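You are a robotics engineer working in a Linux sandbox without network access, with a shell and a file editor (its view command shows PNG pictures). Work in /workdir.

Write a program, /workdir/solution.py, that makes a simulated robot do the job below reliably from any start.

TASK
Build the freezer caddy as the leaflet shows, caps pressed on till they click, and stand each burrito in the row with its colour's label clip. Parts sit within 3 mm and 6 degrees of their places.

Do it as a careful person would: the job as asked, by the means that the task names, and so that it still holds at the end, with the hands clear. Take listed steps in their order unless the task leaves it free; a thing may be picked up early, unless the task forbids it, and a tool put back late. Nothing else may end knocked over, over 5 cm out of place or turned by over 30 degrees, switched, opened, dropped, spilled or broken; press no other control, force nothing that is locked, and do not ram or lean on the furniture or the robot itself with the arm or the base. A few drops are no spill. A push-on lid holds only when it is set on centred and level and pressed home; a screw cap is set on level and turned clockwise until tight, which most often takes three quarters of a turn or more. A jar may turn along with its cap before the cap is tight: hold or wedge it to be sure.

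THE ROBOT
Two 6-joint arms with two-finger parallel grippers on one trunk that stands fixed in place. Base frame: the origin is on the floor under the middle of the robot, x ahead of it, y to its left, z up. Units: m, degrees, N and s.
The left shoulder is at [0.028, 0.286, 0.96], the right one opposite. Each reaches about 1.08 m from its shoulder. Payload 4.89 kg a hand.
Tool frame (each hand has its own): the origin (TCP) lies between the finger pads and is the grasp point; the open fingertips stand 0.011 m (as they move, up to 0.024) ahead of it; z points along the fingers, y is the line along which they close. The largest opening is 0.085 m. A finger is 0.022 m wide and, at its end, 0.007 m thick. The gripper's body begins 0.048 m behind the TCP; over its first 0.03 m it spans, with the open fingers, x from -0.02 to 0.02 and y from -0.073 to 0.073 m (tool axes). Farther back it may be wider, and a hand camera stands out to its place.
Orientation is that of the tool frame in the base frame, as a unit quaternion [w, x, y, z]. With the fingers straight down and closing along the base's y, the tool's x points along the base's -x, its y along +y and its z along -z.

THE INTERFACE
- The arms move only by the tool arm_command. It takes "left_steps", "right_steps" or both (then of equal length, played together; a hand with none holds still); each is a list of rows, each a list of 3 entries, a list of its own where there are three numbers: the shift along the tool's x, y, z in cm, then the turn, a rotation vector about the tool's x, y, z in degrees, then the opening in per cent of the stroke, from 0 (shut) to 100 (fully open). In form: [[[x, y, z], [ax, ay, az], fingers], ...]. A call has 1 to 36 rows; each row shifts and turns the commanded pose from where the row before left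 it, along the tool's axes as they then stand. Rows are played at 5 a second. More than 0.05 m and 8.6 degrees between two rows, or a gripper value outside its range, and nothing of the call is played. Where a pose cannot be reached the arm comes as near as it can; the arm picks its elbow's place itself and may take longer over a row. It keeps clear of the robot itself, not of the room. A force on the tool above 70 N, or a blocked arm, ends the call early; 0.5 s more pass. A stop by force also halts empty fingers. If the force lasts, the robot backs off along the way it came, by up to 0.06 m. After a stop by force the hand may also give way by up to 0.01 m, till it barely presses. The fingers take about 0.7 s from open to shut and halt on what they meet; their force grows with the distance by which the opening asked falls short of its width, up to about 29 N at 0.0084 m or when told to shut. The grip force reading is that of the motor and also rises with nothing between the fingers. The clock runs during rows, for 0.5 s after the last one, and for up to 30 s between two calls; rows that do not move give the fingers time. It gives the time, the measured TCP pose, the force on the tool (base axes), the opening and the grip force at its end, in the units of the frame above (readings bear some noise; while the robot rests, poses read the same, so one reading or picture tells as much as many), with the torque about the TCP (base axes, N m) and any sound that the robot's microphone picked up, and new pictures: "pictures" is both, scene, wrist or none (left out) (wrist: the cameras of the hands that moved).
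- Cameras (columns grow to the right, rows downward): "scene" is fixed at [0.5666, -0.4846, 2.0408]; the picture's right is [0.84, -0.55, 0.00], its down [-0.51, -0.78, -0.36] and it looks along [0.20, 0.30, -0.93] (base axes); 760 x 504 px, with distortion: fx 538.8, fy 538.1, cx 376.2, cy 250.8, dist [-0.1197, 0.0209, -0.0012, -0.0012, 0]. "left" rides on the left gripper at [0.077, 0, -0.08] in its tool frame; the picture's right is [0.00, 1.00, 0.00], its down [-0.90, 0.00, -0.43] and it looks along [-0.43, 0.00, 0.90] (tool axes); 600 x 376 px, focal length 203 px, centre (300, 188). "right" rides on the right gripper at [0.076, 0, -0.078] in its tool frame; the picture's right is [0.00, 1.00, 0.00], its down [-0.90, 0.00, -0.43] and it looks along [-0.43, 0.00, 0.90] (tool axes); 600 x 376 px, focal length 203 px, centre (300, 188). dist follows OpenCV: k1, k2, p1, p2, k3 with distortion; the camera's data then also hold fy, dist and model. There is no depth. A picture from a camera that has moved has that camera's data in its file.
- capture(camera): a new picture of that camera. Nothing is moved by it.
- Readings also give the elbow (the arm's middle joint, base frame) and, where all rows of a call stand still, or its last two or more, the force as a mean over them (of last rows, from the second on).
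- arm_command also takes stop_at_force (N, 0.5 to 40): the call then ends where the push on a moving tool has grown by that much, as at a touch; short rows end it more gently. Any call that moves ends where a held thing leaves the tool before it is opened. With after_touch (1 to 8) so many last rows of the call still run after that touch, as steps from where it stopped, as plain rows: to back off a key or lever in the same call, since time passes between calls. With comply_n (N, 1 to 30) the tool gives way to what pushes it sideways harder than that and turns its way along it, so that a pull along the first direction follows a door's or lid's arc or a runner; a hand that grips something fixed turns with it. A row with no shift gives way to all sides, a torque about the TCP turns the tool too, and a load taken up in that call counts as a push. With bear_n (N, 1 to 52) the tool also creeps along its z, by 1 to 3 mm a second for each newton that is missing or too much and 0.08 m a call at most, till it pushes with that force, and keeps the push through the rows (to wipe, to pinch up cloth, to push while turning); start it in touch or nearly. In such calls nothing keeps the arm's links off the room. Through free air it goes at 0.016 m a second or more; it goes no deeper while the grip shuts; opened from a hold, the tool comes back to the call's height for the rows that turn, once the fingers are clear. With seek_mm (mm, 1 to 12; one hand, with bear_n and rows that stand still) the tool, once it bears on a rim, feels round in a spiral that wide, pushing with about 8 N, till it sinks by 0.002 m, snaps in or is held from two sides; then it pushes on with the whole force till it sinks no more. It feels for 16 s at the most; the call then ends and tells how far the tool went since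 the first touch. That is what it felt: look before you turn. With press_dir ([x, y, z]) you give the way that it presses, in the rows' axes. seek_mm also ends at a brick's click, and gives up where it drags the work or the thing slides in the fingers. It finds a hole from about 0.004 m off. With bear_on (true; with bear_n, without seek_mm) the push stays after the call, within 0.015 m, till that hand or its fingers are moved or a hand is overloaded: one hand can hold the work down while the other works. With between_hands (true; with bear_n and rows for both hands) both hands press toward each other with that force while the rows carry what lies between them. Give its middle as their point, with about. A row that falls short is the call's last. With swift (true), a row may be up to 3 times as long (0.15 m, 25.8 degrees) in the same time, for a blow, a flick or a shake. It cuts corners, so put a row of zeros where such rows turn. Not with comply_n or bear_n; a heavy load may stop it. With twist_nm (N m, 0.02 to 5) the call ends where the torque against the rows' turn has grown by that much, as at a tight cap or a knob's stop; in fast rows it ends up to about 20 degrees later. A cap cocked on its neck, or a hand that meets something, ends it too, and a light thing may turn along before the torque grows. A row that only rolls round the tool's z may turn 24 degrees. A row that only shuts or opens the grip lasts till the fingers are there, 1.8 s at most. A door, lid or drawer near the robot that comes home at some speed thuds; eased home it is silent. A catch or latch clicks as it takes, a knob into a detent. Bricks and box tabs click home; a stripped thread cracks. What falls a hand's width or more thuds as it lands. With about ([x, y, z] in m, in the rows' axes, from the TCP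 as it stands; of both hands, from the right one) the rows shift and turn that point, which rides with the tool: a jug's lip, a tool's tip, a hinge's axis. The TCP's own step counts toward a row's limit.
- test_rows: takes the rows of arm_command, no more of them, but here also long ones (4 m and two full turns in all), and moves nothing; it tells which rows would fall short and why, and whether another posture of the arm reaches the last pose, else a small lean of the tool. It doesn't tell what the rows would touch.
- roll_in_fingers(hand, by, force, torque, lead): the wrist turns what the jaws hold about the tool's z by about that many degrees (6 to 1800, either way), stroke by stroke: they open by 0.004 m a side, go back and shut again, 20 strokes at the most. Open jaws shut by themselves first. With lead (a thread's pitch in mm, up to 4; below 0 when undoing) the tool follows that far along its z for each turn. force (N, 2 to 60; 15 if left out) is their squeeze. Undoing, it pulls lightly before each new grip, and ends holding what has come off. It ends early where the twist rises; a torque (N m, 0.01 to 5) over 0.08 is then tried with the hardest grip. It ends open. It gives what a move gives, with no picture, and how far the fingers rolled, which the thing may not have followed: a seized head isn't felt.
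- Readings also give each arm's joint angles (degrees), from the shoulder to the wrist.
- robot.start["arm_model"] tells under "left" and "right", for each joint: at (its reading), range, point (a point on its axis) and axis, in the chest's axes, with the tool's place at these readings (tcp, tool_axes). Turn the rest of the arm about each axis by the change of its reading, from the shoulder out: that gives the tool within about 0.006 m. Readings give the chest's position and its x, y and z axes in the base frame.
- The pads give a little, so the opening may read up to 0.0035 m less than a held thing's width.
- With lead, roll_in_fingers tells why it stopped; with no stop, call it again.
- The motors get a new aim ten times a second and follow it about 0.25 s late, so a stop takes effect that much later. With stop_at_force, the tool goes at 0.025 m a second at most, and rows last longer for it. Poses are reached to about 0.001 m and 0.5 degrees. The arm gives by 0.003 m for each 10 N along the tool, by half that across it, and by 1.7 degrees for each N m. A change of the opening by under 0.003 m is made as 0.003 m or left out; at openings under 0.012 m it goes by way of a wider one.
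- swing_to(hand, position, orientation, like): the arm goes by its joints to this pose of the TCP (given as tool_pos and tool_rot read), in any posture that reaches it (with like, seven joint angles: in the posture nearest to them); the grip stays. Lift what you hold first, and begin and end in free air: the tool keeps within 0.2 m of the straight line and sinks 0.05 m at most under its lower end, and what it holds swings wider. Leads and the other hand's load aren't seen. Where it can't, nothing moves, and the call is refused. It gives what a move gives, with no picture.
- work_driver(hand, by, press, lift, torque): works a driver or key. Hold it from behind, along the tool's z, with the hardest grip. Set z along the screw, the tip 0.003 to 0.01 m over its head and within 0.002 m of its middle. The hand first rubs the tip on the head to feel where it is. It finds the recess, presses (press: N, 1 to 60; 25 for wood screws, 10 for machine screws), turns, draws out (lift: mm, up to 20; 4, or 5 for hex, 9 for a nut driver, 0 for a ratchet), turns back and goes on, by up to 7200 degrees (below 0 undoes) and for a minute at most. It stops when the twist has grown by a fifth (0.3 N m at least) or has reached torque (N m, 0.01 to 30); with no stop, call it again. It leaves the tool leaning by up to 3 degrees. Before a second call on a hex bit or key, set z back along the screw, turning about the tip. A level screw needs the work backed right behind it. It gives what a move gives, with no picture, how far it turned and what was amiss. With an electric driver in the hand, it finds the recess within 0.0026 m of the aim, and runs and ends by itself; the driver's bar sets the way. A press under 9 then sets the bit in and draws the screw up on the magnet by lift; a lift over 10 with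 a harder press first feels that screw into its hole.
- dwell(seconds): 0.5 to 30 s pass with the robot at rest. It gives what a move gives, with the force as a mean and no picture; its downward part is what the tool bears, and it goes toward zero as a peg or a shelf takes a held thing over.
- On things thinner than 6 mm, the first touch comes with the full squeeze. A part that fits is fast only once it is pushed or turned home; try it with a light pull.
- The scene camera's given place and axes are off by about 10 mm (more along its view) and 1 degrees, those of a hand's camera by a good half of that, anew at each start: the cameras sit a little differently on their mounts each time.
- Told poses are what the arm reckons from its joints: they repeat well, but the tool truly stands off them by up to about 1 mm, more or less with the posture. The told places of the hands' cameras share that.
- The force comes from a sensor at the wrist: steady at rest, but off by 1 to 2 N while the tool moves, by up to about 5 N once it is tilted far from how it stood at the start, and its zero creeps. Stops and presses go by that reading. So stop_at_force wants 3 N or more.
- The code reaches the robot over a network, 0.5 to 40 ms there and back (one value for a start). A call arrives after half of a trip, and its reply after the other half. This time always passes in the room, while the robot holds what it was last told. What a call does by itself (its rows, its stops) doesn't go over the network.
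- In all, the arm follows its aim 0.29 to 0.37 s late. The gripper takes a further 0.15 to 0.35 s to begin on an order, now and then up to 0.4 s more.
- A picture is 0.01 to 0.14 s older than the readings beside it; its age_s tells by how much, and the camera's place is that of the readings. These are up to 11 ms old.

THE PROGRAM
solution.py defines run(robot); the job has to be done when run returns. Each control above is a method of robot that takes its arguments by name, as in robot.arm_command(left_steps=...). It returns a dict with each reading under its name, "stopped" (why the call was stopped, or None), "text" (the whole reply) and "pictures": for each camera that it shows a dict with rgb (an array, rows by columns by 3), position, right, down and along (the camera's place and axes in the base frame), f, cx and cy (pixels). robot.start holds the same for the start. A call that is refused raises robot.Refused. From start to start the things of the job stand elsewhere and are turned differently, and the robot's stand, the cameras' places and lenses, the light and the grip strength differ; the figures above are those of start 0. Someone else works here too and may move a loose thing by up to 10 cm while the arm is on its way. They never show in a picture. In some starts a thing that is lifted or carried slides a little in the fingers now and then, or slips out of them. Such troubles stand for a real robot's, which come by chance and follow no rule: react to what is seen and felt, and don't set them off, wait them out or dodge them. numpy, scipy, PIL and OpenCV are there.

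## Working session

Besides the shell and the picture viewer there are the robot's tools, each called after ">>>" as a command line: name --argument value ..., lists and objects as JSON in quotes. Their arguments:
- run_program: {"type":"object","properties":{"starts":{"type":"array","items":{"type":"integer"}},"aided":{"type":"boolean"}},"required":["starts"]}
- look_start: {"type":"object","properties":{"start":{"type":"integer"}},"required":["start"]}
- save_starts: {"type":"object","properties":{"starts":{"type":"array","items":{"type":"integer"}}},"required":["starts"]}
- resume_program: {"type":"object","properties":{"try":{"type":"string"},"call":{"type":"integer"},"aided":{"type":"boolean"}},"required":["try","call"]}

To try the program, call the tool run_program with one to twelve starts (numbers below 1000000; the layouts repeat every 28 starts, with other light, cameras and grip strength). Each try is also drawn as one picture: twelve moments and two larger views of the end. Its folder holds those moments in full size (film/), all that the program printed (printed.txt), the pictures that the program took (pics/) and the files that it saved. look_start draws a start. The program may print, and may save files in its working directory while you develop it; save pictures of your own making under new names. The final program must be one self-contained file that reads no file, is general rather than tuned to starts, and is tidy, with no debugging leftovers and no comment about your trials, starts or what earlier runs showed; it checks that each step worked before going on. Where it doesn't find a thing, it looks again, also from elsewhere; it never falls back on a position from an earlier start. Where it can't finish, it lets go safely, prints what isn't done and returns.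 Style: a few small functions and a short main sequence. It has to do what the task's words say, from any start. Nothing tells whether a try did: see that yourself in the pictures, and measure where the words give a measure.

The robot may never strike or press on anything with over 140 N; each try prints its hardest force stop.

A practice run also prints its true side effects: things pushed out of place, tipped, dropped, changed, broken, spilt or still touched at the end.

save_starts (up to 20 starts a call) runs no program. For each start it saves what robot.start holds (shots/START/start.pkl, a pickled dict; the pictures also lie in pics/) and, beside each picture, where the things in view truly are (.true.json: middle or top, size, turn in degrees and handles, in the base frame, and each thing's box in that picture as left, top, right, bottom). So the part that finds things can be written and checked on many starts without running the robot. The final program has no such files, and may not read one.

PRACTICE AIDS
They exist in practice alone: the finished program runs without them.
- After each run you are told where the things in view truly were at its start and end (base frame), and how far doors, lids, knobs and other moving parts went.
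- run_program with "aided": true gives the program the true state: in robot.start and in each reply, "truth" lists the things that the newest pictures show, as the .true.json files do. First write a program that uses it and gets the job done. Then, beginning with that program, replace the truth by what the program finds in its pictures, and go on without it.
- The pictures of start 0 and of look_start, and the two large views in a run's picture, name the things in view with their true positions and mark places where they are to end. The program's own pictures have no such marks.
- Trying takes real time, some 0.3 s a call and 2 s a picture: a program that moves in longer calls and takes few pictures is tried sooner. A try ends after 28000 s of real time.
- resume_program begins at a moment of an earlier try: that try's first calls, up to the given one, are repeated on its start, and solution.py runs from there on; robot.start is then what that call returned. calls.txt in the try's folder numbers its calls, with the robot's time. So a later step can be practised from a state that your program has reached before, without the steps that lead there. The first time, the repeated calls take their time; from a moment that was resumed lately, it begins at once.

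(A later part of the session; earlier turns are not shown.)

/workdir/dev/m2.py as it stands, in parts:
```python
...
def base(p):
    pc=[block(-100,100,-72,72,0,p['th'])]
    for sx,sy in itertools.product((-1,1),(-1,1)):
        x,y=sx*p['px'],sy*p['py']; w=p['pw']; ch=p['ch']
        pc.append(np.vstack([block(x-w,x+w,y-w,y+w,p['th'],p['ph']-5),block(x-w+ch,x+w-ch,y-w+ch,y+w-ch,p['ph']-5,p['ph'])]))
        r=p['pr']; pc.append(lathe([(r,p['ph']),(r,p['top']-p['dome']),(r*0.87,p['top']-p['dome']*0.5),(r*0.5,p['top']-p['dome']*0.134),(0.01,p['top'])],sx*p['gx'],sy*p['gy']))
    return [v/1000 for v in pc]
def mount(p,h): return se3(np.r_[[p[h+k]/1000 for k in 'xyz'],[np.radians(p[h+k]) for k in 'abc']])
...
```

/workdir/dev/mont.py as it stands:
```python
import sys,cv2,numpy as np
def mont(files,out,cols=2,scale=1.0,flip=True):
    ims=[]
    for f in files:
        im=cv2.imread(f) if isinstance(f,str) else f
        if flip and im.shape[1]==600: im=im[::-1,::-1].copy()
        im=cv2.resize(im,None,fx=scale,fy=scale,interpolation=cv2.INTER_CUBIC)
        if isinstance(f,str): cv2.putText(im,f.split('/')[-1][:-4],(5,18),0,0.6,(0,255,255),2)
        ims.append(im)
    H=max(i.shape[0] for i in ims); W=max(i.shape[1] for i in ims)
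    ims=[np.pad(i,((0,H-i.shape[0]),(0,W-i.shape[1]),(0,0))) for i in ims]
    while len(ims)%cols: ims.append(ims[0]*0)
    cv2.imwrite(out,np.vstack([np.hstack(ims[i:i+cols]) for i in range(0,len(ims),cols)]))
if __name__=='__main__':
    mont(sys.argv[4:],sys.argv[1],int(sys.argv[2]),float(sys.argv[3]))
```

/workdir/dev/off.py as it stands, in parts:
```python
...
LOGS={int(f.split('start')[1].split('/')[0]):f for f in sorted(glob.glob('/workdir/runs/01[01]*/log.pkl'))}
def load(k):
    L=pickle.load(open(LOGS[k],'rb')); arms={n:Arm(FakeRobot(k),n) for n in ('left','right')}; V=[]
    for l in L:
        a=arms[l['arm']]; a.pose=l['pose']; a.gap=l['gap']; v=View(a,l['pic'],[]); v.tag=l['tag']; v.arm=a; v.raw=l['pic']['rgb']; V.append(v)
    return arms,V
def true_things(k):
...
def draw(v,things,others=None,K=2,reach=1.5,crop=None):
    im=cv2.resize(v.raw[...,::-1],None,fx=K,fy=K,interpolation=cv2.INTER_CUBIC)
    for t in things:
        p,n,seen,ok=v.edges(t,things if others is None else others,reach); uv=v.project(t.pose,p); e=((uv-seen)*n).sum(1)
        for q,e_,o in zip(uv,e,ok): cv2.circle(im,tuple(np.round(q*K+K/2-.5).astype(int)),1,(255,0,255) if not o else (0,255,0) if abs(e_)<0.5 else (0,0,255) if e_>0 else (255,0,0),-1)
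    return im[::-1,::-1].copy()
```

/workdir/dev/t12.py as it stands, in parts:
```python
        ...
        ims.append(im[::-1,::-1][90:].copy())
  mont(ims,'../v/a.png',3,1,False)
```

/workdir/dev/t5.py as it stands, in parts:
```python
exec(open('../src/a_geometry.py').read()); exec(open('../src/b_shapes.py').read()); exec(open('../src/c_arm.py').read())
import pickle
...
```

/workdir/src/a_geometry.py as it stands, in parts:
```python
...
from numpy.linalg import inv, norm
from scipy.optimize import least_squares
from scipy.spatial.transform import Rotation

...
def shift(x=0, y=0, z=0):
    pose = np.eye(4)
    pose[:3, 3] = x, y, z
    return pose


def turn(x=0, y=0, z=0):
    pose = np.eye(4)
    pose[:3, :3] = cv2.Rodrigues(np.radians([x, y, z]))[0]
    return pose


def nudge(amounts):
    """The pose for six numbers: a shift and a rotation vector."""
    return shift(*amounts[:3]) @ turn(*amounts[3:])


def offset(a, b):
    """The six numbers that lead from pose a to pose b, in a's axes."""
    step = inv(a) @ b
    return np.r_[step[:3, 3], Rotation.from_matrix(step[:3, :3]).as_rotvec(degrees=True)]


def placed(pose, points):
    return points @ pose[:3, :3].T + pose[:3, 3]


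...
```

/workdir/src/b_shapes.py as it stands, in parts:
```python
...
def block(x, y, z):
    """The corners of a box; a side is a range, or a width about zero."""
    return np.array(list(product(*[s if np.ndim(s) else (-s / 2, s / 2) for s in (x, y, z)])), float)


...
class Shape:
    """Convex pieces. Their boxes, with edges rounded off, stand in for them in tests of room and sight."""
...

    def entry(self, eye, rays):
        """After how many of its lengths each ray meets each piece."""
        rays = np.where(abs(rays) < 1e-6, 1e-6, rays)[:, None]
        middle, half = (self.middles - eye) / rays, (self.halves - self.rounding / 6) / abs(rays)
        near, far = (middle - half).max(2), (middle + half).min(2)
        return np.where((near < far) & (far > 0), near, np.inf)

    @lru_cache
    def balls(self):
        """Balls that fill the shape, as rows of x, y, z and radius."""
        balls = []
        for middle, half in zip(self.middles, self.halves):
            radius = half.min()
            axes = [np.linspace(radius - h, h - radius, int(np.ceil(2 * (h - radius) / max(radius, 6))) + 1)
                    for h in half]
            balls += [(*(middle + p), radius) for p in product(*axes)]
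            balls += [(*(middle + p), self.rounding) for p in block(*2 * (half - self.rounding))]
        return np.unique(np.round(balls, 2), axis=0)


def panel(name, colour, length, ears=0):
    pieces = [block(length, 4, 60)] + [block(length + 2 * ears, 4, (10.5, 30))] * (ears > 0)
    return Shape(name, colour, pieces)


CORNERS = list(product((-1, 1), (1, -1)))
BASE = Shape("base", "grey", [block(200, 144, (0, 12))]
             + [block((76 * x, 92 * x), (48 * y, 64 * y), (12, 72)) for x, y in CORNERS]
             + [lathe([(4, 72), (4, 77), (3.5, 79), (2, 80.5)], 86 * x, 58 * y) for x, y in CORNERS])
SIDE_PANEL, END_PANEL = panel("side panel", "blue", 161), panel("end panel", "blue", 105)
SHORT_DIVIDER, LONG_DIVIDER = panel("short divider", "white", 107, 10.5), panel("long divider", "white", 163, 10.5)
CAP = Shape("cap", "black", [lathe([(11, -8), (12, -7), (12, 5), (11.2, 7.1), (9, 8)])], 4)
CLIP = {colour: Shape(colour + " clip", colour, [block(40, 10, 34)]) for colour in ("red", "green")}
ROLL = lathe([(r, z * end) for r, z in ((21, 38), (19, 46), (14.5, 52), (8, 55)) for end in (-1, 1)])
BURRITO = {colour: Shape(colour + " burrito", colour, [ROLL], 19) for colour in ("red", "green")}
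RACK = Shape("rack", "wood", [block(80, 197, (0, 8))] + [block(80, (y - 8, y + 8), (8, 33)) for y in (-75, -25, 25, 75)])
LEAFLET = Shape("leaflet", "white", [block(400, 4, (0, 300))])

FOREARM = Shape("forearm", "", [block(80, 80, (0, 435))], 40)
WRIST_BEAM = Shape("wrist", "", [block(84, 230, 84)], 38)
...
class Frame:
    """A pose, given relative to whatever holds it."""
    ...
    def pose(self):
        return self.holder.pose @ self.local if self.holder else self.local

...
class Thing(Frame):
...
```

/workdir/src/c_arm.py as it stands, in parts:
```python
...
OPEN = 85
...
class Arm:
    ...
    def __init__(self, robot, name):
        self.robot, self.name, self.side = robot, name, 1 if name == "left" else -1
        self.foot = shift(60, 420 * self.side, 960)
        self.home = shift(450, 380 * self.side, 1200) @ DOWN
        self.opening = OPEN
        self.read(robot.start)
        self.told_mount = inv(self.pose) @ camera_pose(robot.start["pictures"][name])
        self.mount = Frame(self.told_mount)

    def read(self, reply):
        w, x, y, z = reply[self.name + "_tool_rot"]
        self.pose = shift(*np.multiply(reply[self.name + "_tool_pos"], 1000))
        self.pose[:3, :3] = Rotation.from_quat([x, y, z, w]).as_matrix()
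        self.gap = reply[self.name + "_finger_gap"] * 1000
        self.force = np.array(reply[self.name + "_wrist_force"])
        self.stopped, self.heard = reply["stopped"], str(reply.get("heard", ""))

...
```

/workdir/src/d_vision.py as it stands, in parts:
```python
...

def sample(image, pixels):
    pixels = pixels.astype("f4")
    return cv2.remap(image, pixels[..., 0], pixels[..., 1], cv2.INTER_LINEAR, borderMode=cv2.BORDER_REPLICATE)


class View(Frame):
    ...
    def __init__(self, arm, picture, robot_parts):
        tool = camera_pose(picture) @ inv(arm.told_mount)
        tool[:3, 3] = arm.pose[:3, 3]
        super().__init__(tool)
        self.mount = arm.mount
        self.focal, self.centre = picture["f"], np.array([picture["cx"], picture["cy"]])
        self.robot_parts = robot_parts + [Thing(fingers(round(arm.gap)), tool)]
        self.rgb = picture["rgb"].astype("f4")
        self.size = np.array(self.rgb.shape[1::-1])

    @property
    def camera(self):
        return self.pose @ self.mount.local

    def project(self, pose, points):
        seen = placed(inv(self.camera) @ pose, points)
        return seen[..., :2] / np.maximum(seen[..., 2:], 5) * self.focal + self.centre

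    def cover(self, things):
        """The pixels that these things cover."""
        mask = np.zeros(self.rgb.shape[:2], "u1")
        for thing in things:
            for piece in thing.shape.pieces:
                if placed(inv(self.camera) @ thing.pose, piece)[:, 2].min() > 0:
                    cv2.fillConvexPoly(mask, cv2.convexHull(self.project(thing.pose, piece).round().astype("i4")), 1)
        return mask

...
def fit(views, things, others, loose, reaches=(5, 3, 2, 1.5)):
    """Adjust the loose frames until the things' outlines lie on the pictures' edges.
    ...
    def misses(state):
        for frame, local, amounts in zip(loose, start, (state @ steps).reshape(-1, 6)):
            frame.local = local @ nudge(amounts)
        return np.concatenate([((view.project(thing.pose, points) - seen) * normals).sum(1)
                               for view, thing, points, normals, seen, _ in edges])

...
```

View /workdir/v/a.png

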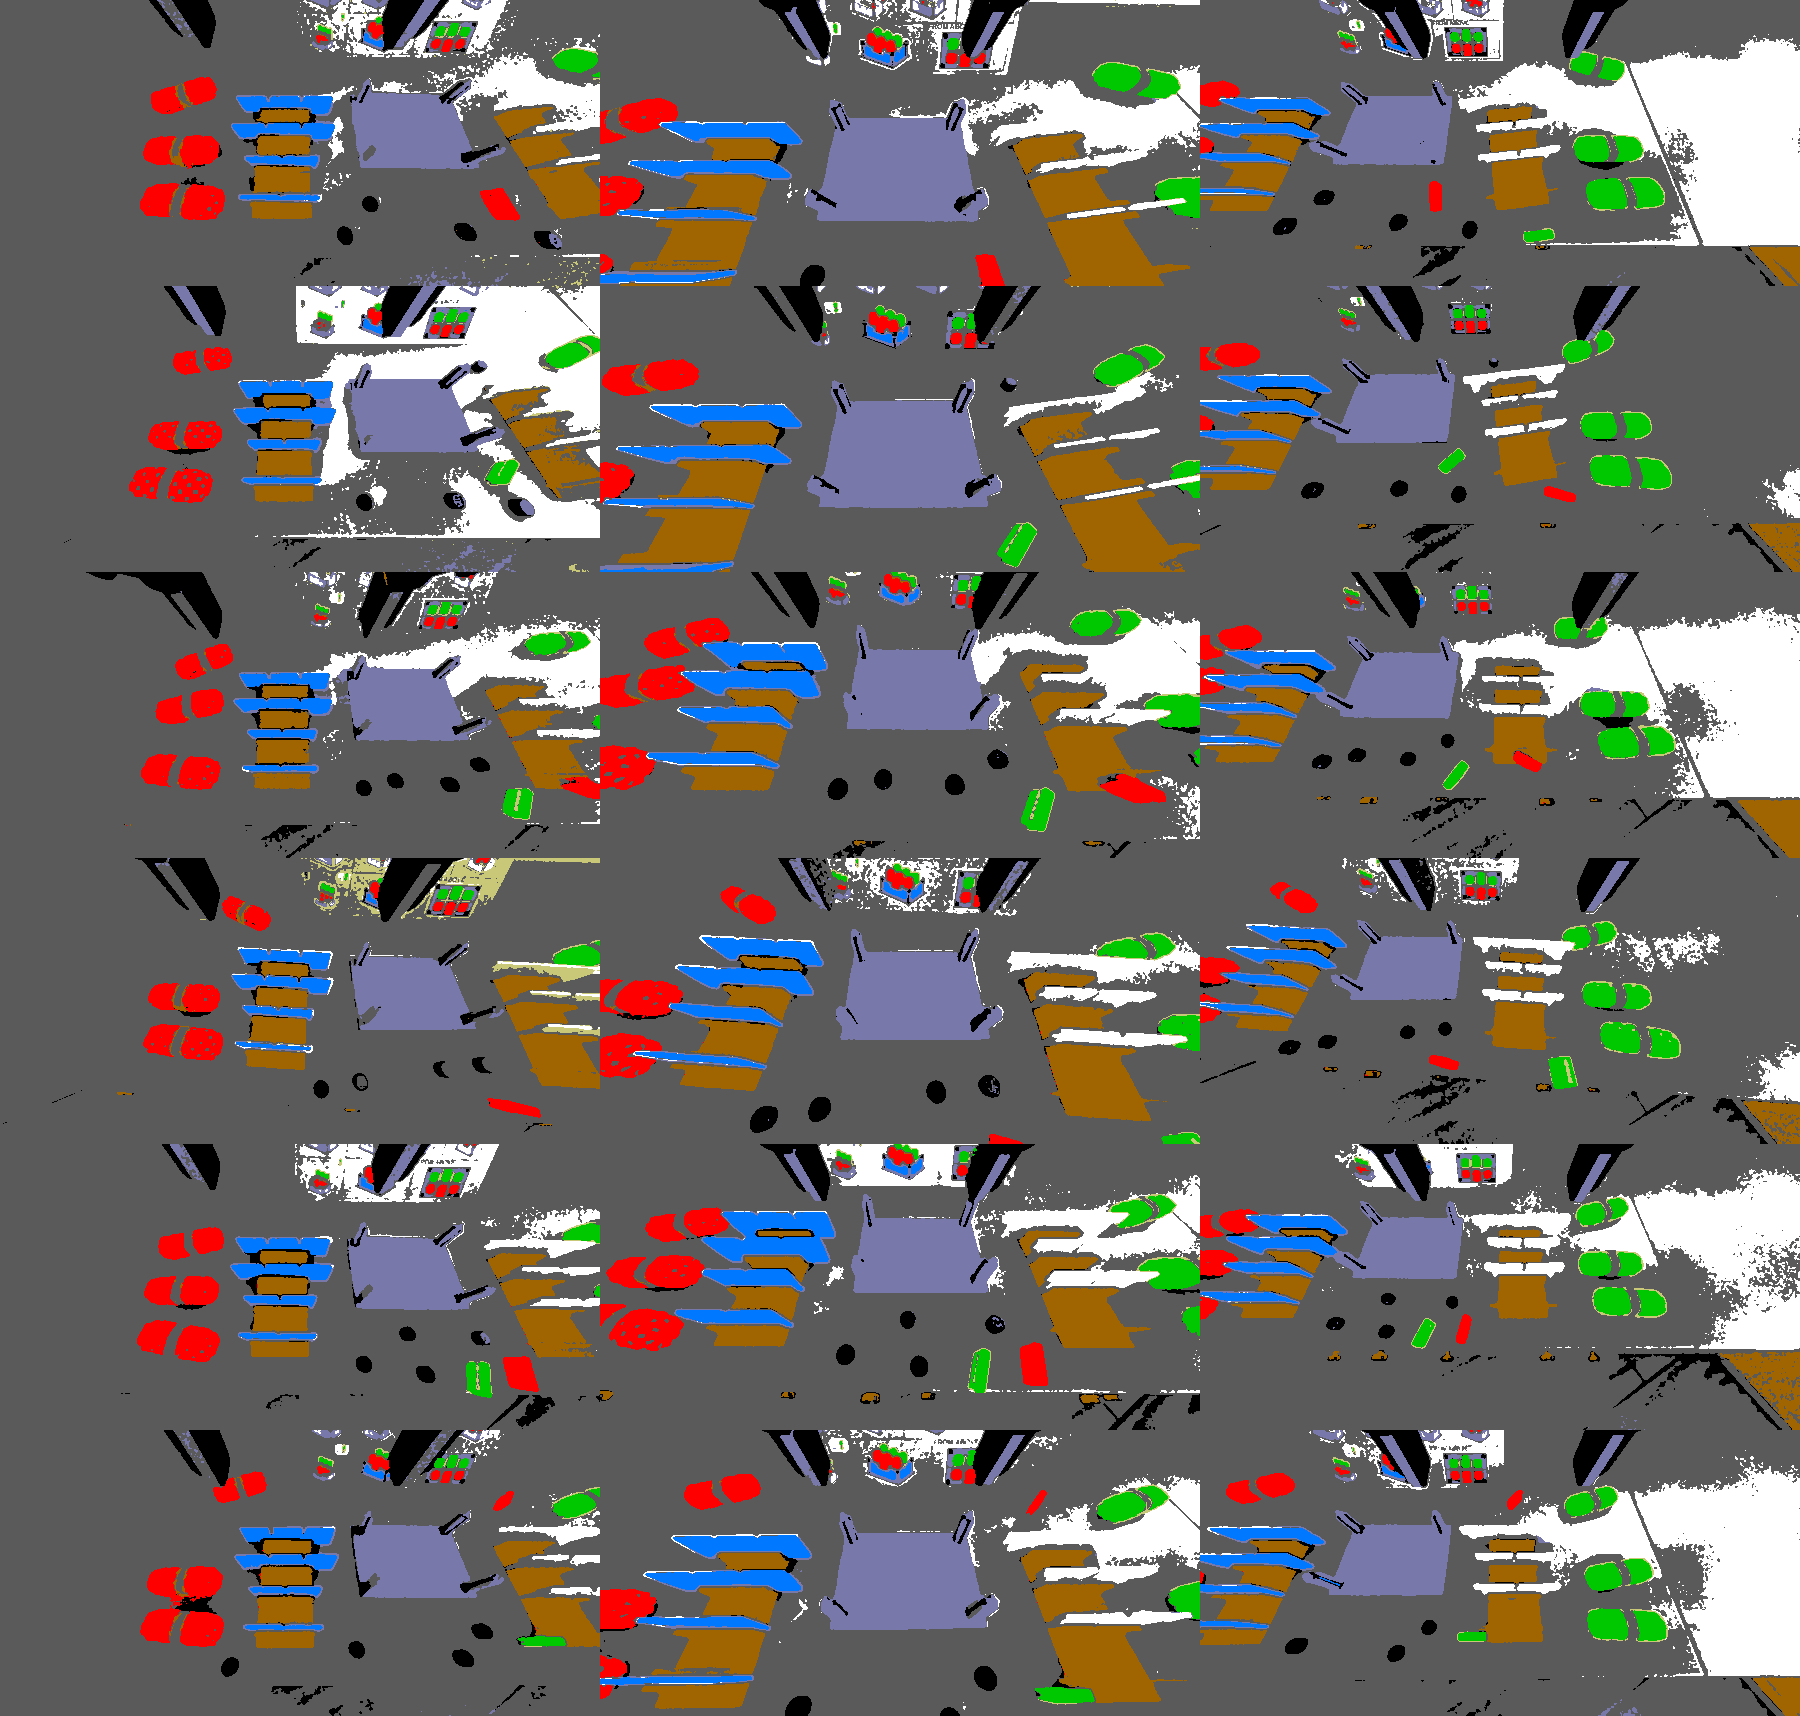

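```bash
cd /workdir && python3 - <<'E'
import re
s=open('src/a_geometry.py').read()
s=s.replace("from scipy.optimize import least_squares\n","")
s=s.replace('''def placed(pose, points):''','''def turned(pose, motion):
    """The pose after a motion about its own origin, along the outer axes."""
    return shift(*pose[:3, 3]) @ motion @ shift(*-pose[:3, 3]) @ pose


def placed(pose, points):''')
open('src/a_geometry.py','w').write(s)
s=open('src/d_vision.py').read()
s=s.replace('''        self.rgb = picture["rgb"].astype("f4")
        self.size = np.array(self.rgb.shape[1::-1])
''','''        self.rgb = picture["rgb"].astype("f4")
        self.size = np.array(self.rgb.shape[1::-1])
        if arm.cast is None:
            arm.cast = np.median(self.rgb[60:200, 150:450], axis=(0, 1))
        light = self.rgb @ np.float32([0.299, 0.587, 0.114])
        self.light = light / np.percentile(light[:200], 70)
        red, green, blue = cv2.split(cv2.GaussianBlur(self.rgb, (0, 0), 0.7) / arm.cast)
        level = (red + green + blue) / 3 + 0.03
        self.redness, self.blueness = (red - green) / level, (blue - green) / level

    def likeness(self, colour):
        """From 0 to 1 for each pixel; the counter's own colour is the neutral one."""
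        tests = LIKENESS[colour](self.light, self.redness, self.blueness)
        return np.clip(np.min(tests, axis=0), 0, 1)

    def channel(self, colour):
        """A picture in which things of this colour stand out brightly."""
        return CONTRAST[colour](self.light, self.redness, self.blueness)
''')
s=s.replace('''def sample(image''','''COUNTER = 910
CELL = 3
LIKENESS = {
    "grey": lambda light, r, b: [(b - r) / 0.14, (0.42 - b + r) / 0.1, (1 - light) / 0.15],
    "black": lambda light, r, b: [(0.75 - light) / 0.3, (0.25 - abs(b)) / 0.1, (0.25 - abs(r)) / 0.1],
    "blue": lambda light, r, b: [(b - r - 0.2) / 0.2, b / 0.1],
    "white": lambda light, r, b: [(light + b - r - 0.85) / 0.5, (0.35 - abs(b - r)) / 0.1, (b + 0.15) / 0.1],
    "paper": lambda light, r, b: [(0.01 - r - b / 2) / 0.08, (light - 0.4) / 0.2],
    "wood": lambda light, r, b: [(-b - 0.08) / 0.12, r / 0.1, (0.55 - r) / 0.1],
    "red": lambda light, r, b: [(r - 0.1) / 0.2, (b + r / 4 + 0.15) / 0.1],
    "green": lambda light, r, b: [(-r - 0.08) / 0.15, (-b - 0.03) / 0.1],
}
CONTRAST = {
    "grey": lambda light, r, b: -2 * light,
    "black": lambda light, r, b: -light,
    "blue": lambda light, r, b: 2 * (b - r),
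    "white": lambda light, r, b: 2 * (light + b - r),
    "paper": lambda light, r, b: -8 * r,
    "wood": lambda light, r, b: 2 * (r - b),
    "red": lambda light, r, b: 2 * np.minimum(r, 0.5),
    "green": lambda light, r, b: 2 * np.minimum(-r, 0.4),
}


def sample(image''')
s=s.replace("frame.local = local @ nudge(amounts)","frame.local = turned(local, nudge(amounts))")
s+='''

def occupancy(views, colour, known, corner, counts):
    """How well the views agree that each cell of a grid has this colour, where no known thing explains it."""
    votes = np.zeros((*counts[::-1], 2), "f4")
    for view in views:
        like = view.likeness(colour)
        same = [thing for thing in known if thing.shape.colour == colour] + view.robot_parts
        weight = np.maximum(like, 1 - view.cover(known)) * (1 - cv2.dilate(view.cover(same), np.ones((7, 7))))
        ballot = cv2.merge([like * weight, weight])
        lens = np.array([[view.focal, 0, view.centre[0]], [0, view.focal, view.centre[1]], [0, 0, 1]])
        to_picture = lens @ (inv(view.camera) @ shift(*corner))[:3] * [CELL, CELL, CELL, 1]
        for level, layer in enumerate(votes):
            plane = np.c_[to_picture[:, :2], to_picture[:, 2:] @ [level, 1]]
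            layer += cv2.warpPerspective(ballot, plane, counts[:2], flags=cv2.INTER_LINEAR | cv2.WARP_INVERSE_MAP)
    return votes[..., 0] / (votes[..., 1] + 0.3)


def probes(shape, rest):
    """Points in and around a resting shape, with weights that count for and against it."""
    corners = placed(rest, shape.corners)
    low, high = np.maximum(corners.min(0) - 9, [-np.inf, -np.inf, 0]), corners.max(0) + 9
    points = np.random.default_rng(0).uniform(low, high, (6000, 3))
    distance = shape.distance(placed(inv(rest), points))
    inside, around = points[distance < 0][:200], points[(distance > 3) & (distance < 9)][:200]
    return np.r_[inside, around], np.r_[np.full(len(inside), 1 / len(inside)), np.full(len(around), -1 / len(around))]


def guesses(views, shape, known):
    """Likely poses of a thing that rests on the counter, the best first."""
    corner, counts = np.array([400, -750, COUNTER]), (300, 500, 32)
    volume = occupancy(views, shape.colour, known, corner, counts)
    found = []
    for rest in shape.rests:
        points, weights = probes(shape, rest)
        inside = points[weights > 0]
        layer = volume[(inside[:, 2] / CELL).astype(int).clip(0, counts[2] - 1)[:12]].mean(0)
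        blur = inside[:, :2].std(0).min() / CELL + 0.3
        promise = cv2.GaussianBlur(layer, (0, 0), blur) - cv2.GaussianBlur(layer, (0, 0), 3 * blur)
        rows, columns = np.unravel_index(np.argsort(-promise, axis=None)[:1200], promise.shape)
        for yaw in np.arange(0, 180, 300 / shape.radius):
            x, y, z = (placed(turn(z=yaw), points) / CELL).round().astype(int).T
            cells = (z.clip(0, counts[2] - 1) * counts[1] + y + rows[:, None]) * counts[0] + x + columns[:, None]
            scores = volume.take(cells, mode="clip") @ weights
            best = scores.argmax()
            found.append((scores[best], shift(*corner + [columns[best] * CELL, rows[best] * CELL, 0]) @ turn(z=yaw) @ rest))
    return sorted(found, key=lambda guess: -guess[0])
'''
open('src/d_vision.py','w').write(s)
s=open('src/c_arm.py').read()
s=s.replace("        self.opening = OPEN\n","        self.opening, self.cast = OPEN, None\n")
open('src/c_arm.py','w').write(s)
E
cd dev && cat > t13.py <<'E'
from off import *
BASE.rests=[np.eye(4)]; RACK.rests=[np.eye(4)]; CAP.rests=[shift(z=8)]
for s in (SIDE_PANEL,END_PANEL,SHORT_DIVIDER,LONG_DIVIDER): s.rests=[shift(z=38),shift(z=2)@turn(x=90)]
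for s in CLIP.values(): s.rests=[shift(z=17),shift(z=25),shift(z=5)@turn(x=90)]
for s in BURRITO.values(): s.rests=[shift(z=21)@turn(x=90)]
ORDER=[SIDE_PANEL]*2+[END_PANEL]*2+[BURRITO['red']]*3+[BURRITO['green']]*3+[RACK]*2+[LONG_DIVIDER]+[SHORT_DIVIDER]*2+list(CLIP.values())+[CAP]*4
def err(t,TT):
    c=[o for o in TT if o.shape.name.split()[-1]==t.shape.name.split()[-1] and (o.shape is t.shape or 'clip' in o.shape.name)]
    if not c: return ''
    o=min(c,key=lambda o:norm(o.pose[:3,3]-t.pose[:3,3])); d=o.pose[:3,:3].T@(t.pose[:3,3]-o.pose[:3,3]); y=(np.degrees(np.arctan2(t.pose[1,0],t.pose[0,0])-np.arctan2(o.pose[1,0],o.pose[0,0]))+90)%180-90
    return '(%.0f %.0f %.0f|%.0f)'%(*d,y)
if __name__=='__main__':
  W={}
  for k in [int(a) for a in sys.argv[1:]] or LOGS:
    t0=time.time(); arms,V=load(k); TT=true_things(k)
    sc,P=guesses([V[0],V[8]],BASE,[])[0]; base=Thing(BASE,P); line=['%.2f'%sc+err(base,TT)]
    for n,a in arms.items():
        base.local=P; vs=[v for v in V if v.arm is a and v.tag in('cal','first')]
        q=fit(vs,[base],[base],{base:[10,10,1,0,0,4],a.mount:[6,6,10,1,1,1]},(14,14,12,8,5,3,2,1.5,1.5)); line.append('%.2f'%q+err(base,TT))
    known=[base]; vs=[v for i,v in enumerate(V) if i%8!=4]
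    for s in ORDER:
        sc,P=guesses(vs,s,known)[0]; t=Thing(s,P); e0=err(t,TT); known.append(t)
        q=fit(vs,[t],known,{t:[5,5,2,1,1,4]},(6,4,3,2)); line.append('%s %.2f%s %.2f%s'%(s.name[:2]+s.name.split()[-1][0],sc,e0,q,err(t,TT)))
    print(k,round(time.time()-t0),'; '.join(line)); pickle.dump(([(t.shape.name,t.pose) for t in known],{n:a.mount.local for n,a in arms.items()}),open('world%d.pkl'%k,'wb'))
E
OMP_NUM_THREADS=1 python3 t13.py 22 0
```

```text
22 23 0.30(3 0 0|0); 0.71(0 1 -2|-0); 0.70(0 1 -1|-0); sip 0.40(19 -100 0|0) 0.52(26 -100 1|0); sip 0.37(-2 2 0|0) 0.64(0 -1 1|-0); enp 0.40(-2 2 0|1) 0.73(0 1 5|0); enp 0.29(-27 108 0|6) 0.62(-28 103 1|1); reb 0.40(5 -0 17|-27) 0.42(6 -3 4|-13); reb 0.40(3 -0 19|-21) 0.26(-1 1 26|-7); reb 0.36(-0 0 -12|2) 0.49(-0 1 -2|1); grb 0.48(2 -0 7|1) 0.66(0 -1 -0|3); grb 0.42(-2 0 -1|3) 0.58(-1 -0 -0|-1); grb 0.42(-1 0 -2|-2) 0.50(0 1 1|-0); rar 0.32 0.30; rar 0.29 0.39; lod 0.31(24 -97 0|0) 0.67(27 -100 -0|-0); shd 0.24(-4 0 0|-2) 0.91(0 0 0|-0); shd 0.22(-580 -110 0|-2) 0.93(-577 -113 -1|-0); rec 0.50(-593 12 -184|-42) 0.41(-591 15 -186|-44); grc 0.54(-3 -1 0|-9) 0.77(0 -1 -0|-1); cac 0.70 1.00; cac 0.69 0.99; cac 0.67 1.00; cac 0.59 0.90
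0 22 0.29(5 3 0|2); 0.74(-0 1 -1|-1); 0.78(-0 1 2|-0); sip 0.39(-1 1 0|0) 0.68(-0 -0 2|-0); sip 0.37(17 -99 0|0) 0.37(23 -100 1|-0); enp 0.36(-3 2 0|1) 0.62(0 1 6|-0); enp 0.32(30 105 0|-4) 0.71(27 100 2|-0); reb 0.36(6 -0 18|-21) 0.37(1 3 11|-5); reb 0.36(0 -0 10|2) 0.53(2 1 2|1); reb 0.34(4 0 -43|-54) 0.23(19 4 -52|-47); grb 0.48(0 0 0|3) 0.56(0 3 1|2); grb 0.41(-1 -0 5|-3) 0.54(-1 3 -0|-1); grb 0.39(-10 0 -49|57) 0.23(-26 3 -56|52); rar 0.31 0.17; rar 0.32 0.29; lod 0.30(28 -99 0|1) 0.67(28 -99 0|1); shd 0.21(276 -523 0|-46) 0.05(274 -525 -0|-50); shd 0.28(255 -534 0|-46) 0.02(254 -534 0|-46); rec 0.58(-1 3 8|-6) 0.80(-1 0 1|-0); grc 0.60(4 -1 8|-2) 0.67(1 -0 4|-1); cac 0.70 0.92; cac 0.68 0.91; cac 0.66 0.96; cac 0.63 0.87
```

```bash
cd /workdir/dev && cat > t14.py <<'E'
from t13 import *
k=int(sys.argv[1]); arms,V=load(k); W,M=pickle.load(open('world%d.pkl'%k,'rb'))
for n,a in arms.items(): a.mount.local=M[n]
base=Thing(BASE,W[0][1]); vs=[v for i,v in enumerate(V) if i%8!=4]; ims=[]
for c,zs in (('blue',(20,60)),('white',(40,62)),('red',(6,21)),('wood',(3,27)),('paper',(3,30)),('black',(6,15))):
    vol=occupancy(vs,c,[base],np.array([400,-750,910]),(300,500,32))
    for z in zs:
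        im=cv2.applyColorMap((vol[z//3].T[::-1,::-1]*255).astype('u1'),cv2.COLORMAP_TURBO); cv2.putText(im,'%s %d'%(c,z),(3,14),0,.5,(255,255,255)); ims.append(im)
mont(ims,'../v/a.png',4,1,False)
E
python3 t14.py 0
```

```text
(no output)
```

View /workdir/v/a.png

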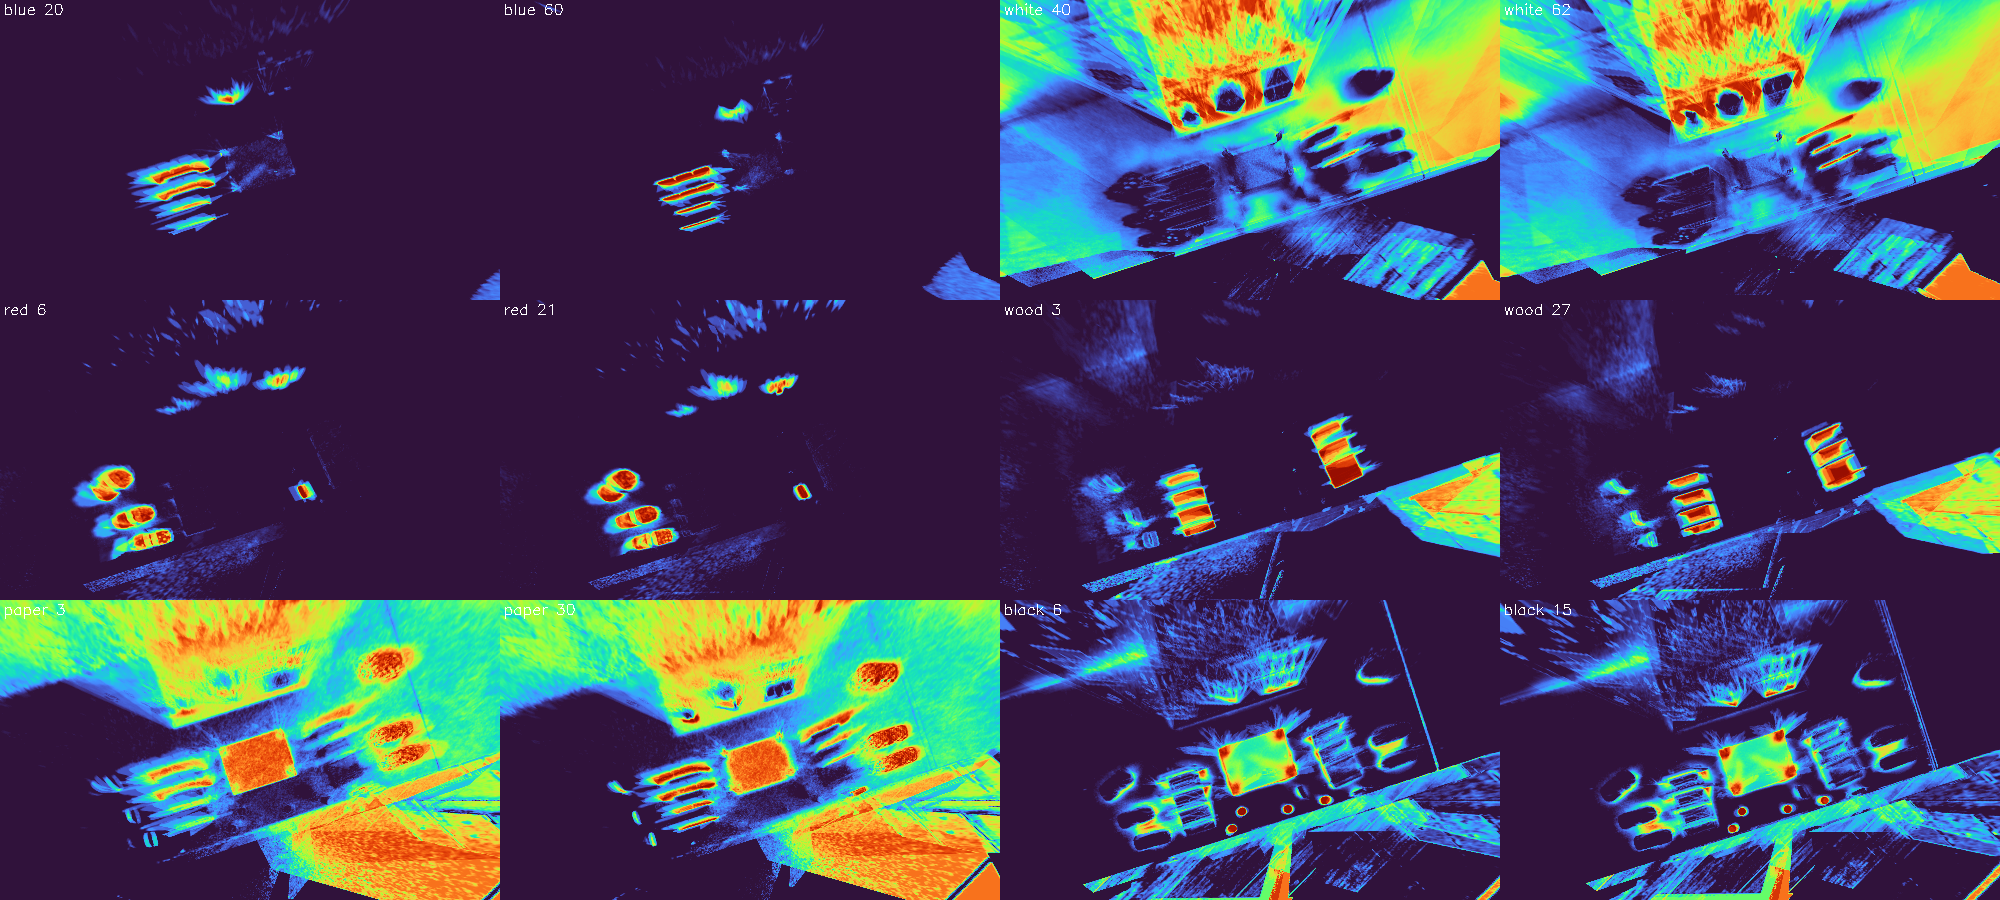

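```bash
cd /workdir && python3 - <<'E'
s=open('src/d_vision.py').read()
a=s.index('LIKENESS = {'); b=s.index('CONTRAST = {')
s=s[:a]+'''

def every(*tests):
    return np.clip(np.min(tests, axis=0), 0, 1)


def band(light, r, b):
    return every((-b - 0.06) / 0.07, (0.14 - abs(r)) / 0.06, (light - 0.55) / 0.2)


LIKENESS = {
    "grey": lambda light, r, b: every((b - r) / 0.14, (0.42 - b + r) / 0.1, (1 - light) / 0.15),
    "black": lambda light, r, b: every((0.75 - light) / 0.3, (0.25 - abs(b)) / 0.1, (0.25 - abs(r)) / 0.1),
    "blue": lambda light, r, b: every((b - r - 0.2) / 0.2, b / 0.1),
    "white": lambda light, r, b: every((light + b - r - 0.85) / 0.5, (0.35 - abs(b - r)) / 0.1, (b + 0.15) / 0.1),
    "paper": lambda light, r, b: every((0.02 - r) / 0.08, (light - 0.5) / 0.3),
    "wood": lambda light, r, b: every((-b - 0.08) / 0.12, r / 0.1, (0.55 - r) / 0.1),
    "red": lambda light, r, b: every((r - 0.1) / 0.15, (b + r / 4 + 0.15) / 0.1) + band(light, r, b),
    "green": lambda light, r, b: every((-r - 0.08) / 0.12, (-b - 0.03) / 0.1) + band(light, r, b),
}
'''+s[b:]
s=s.replace('''        tests = LIKENESS[colour](self.light, self.redness, self.blueness)
        return np.clip(np.min(tests, axis=0), 0, 1)
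''','''        return np.minimum(LIKENESS[colour](self.light, self.redness, self.blueness), 1)
''')
s=s.replace('''same = [thing for thing in known if thing.shape.colour == colour] + view.robot_parts''','''same = [thing for thing in known if thing.shape.colour in (colour, "paper")] + view.robot_parts''')
s=s.replace("return votes[..., 0] / (votes[..., 1] + 0.3)","return (votes[..., 0] / (votes[..., 1] + 0.2)) ** 2")
a=s.index('def probes')
s=s[:a]+'''@lru_cache
def probes(shape, index):
    """Points in and beside a resting shape, with weights that count for and against it."""
    rest = shape.rests[index]
    corners = placed(rest, shape.corners)
    low, high = corners.min(0) - [10, 10, 0], np.minimum(corners.max(0) + [10, 10, 0], [np.inf, np.inf, 66])
    points = np.random.default_rng(0).uniform(low, high, (9000, 3))
    distance = shape.distance(placed(inv(rest), points))
    inside, around = points[distance < 0][:200], points[(distance > 4) & (distance < 10)][:200]
    return np.r_[inside, around], np.r_[np.full(len(inside), 1 / len(inside)), np.full(len(around), -0.6 / len(around))]


def guesses(views, shape, known):
    """Likely poses of a thing that rests on the counter, the best first."""
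    corner, counts = np.array([400, -750, COUNTER]), (300, 500, 23)
    volume = occupancy(views, shape.colour, known, corner, counts)
    found = []
    for index, rest in enumerate(shape.rests):
        points, weights = probes(shape, index)
        inside = points[weights > 0]
        layer = volume[(inside[:12, 2] / CELL).astype(int)].mean(0)
        blur = inside[:, :2].std(0).min() / CELL + 0.3
        promise = cv2.GaussianBlur(layer, (0, 0), blur) - cv2.GaussianBlur(layer, (0, 0), 3 * blur)
        rows, columns = np.unravel_index(np.argsort(-promise, axis=None)[:1200], promise.shape)
        for yaw in np.arange(0, shape.period, 250 / min(shape.radius, 90)):
            x, y, z = (placed(turn(z=yaw), points) / CELL).round().astype(int).T
            cells = (z * counts[1] + y + rows[:, None]) * counts[0] + x + columns[:, None]
            scores = volume.take(cells, mode="clip") @ weights
            best = scores.argmax()
            found.append((scores[best], shift(*corner + [columns[best] * CELL, rows[best] * CELL, 0]) @ turn(z=yaw) @ rest))
    return sorted(found, key=lambda guess: -guess[0])
'''
open('src/d_vision.py','w').write(s)
E
cd dev && cat > t15.py <<'E'
from t13 import *
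LEAFLET.colour='paper'; ims=[]
L=Shape('leaflet','paper',[block(420,2,(0,297))])
for k in (0,22,9,14,18,19,26,3):
    arms,V=load(k); TT=true_things(k); base=[t for t in TT if t.shape is BASE][0]; B=base.local
    for n,a in arms.items():
        base.local=B; fit([v for v in V if v.arm is a and v.tag in('cal','first')],[base],[base],{base:[3,3,1,0,0,2],a.mount:[6,6,10,1,1,1]},(14,14,12,8,5,3,2,1.5,1.5))
    t=Thing(L,shift(0,175,0)@turn(x=-22),Frame(B)); vs=[V[i] for i in (0,1,5,6,7,8,9,13,14,15)]
    q=fit(vs,[t],TT,{t:[20,20,1,5,0,3]},(14,14,12,8,5,3,2)); print(k,q,offset(np.eye(4),t.local),B[:2,3])
    if k in (0,22): ims+=[draw(V[i],[t],TT,1,3) for i in (0,7,15)]
    if k in (0,):
        bs=[t for t in TT if 'burrito' in t.shape.name]
        for t in bs: print(fit([V[i] for i in (5,6,7,13,14,15)],[t],TT,{t:[3,3,1,0,0,3]},(4,3,2)))
        ims2=[draw(V[6],bs,TT,4,3)[700:1500,800:1700],draw(V[13],bs,TT,4,3)[600:1400,1300:2200]]
mont(ims,'../v/a.png',3,1,False); mont(ims2,'../v/b.png',2,1,False); mont(['../v/a.png','../v/b.png'],'../v/a.png',1,1,False)
E
OMP_NUM_THREADS=1 python3 t15.py
```

```text
0 0.5894854586129754 [ -0.1  171.4    5.5  -29.32  -0.     0.01] [810. -26.]
0.5352112676056338
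0.5217391304347826
0.5375
0.5165562913907285
0.5520833333333334
0.5873015873015873
22 0.5743162901307967 [ -0.59 172.71   0.87 -28.86   0.04  -0.18] [810.  45.]
9 0.6504629629629629 [ -0.07 172.55   2.31 -29.76   0.09  -0.46] [846. -61.]
14 0.5596658711217184 [  1.99 170.19   2.6  -28.83   0.05  -0.24] [810. 116.]
18 0.6836228287841191 [  5.63 176.88   2.22 -29.11   0.62  -3.18] [843.   5.]
19 0.6327231121281465 [  0.1  171.02   2.62 -28.84   0.04  -0.23] [846.  80.]
26 0.5732265446224256 [ -0.07 170.42   4.03 -29.23   0.06  -0.33] [775.  80.]
3 0.3905882352941176 [ -1.66 170.65   3.5  -26.83  -0.     0.02] [775.  80.]
```

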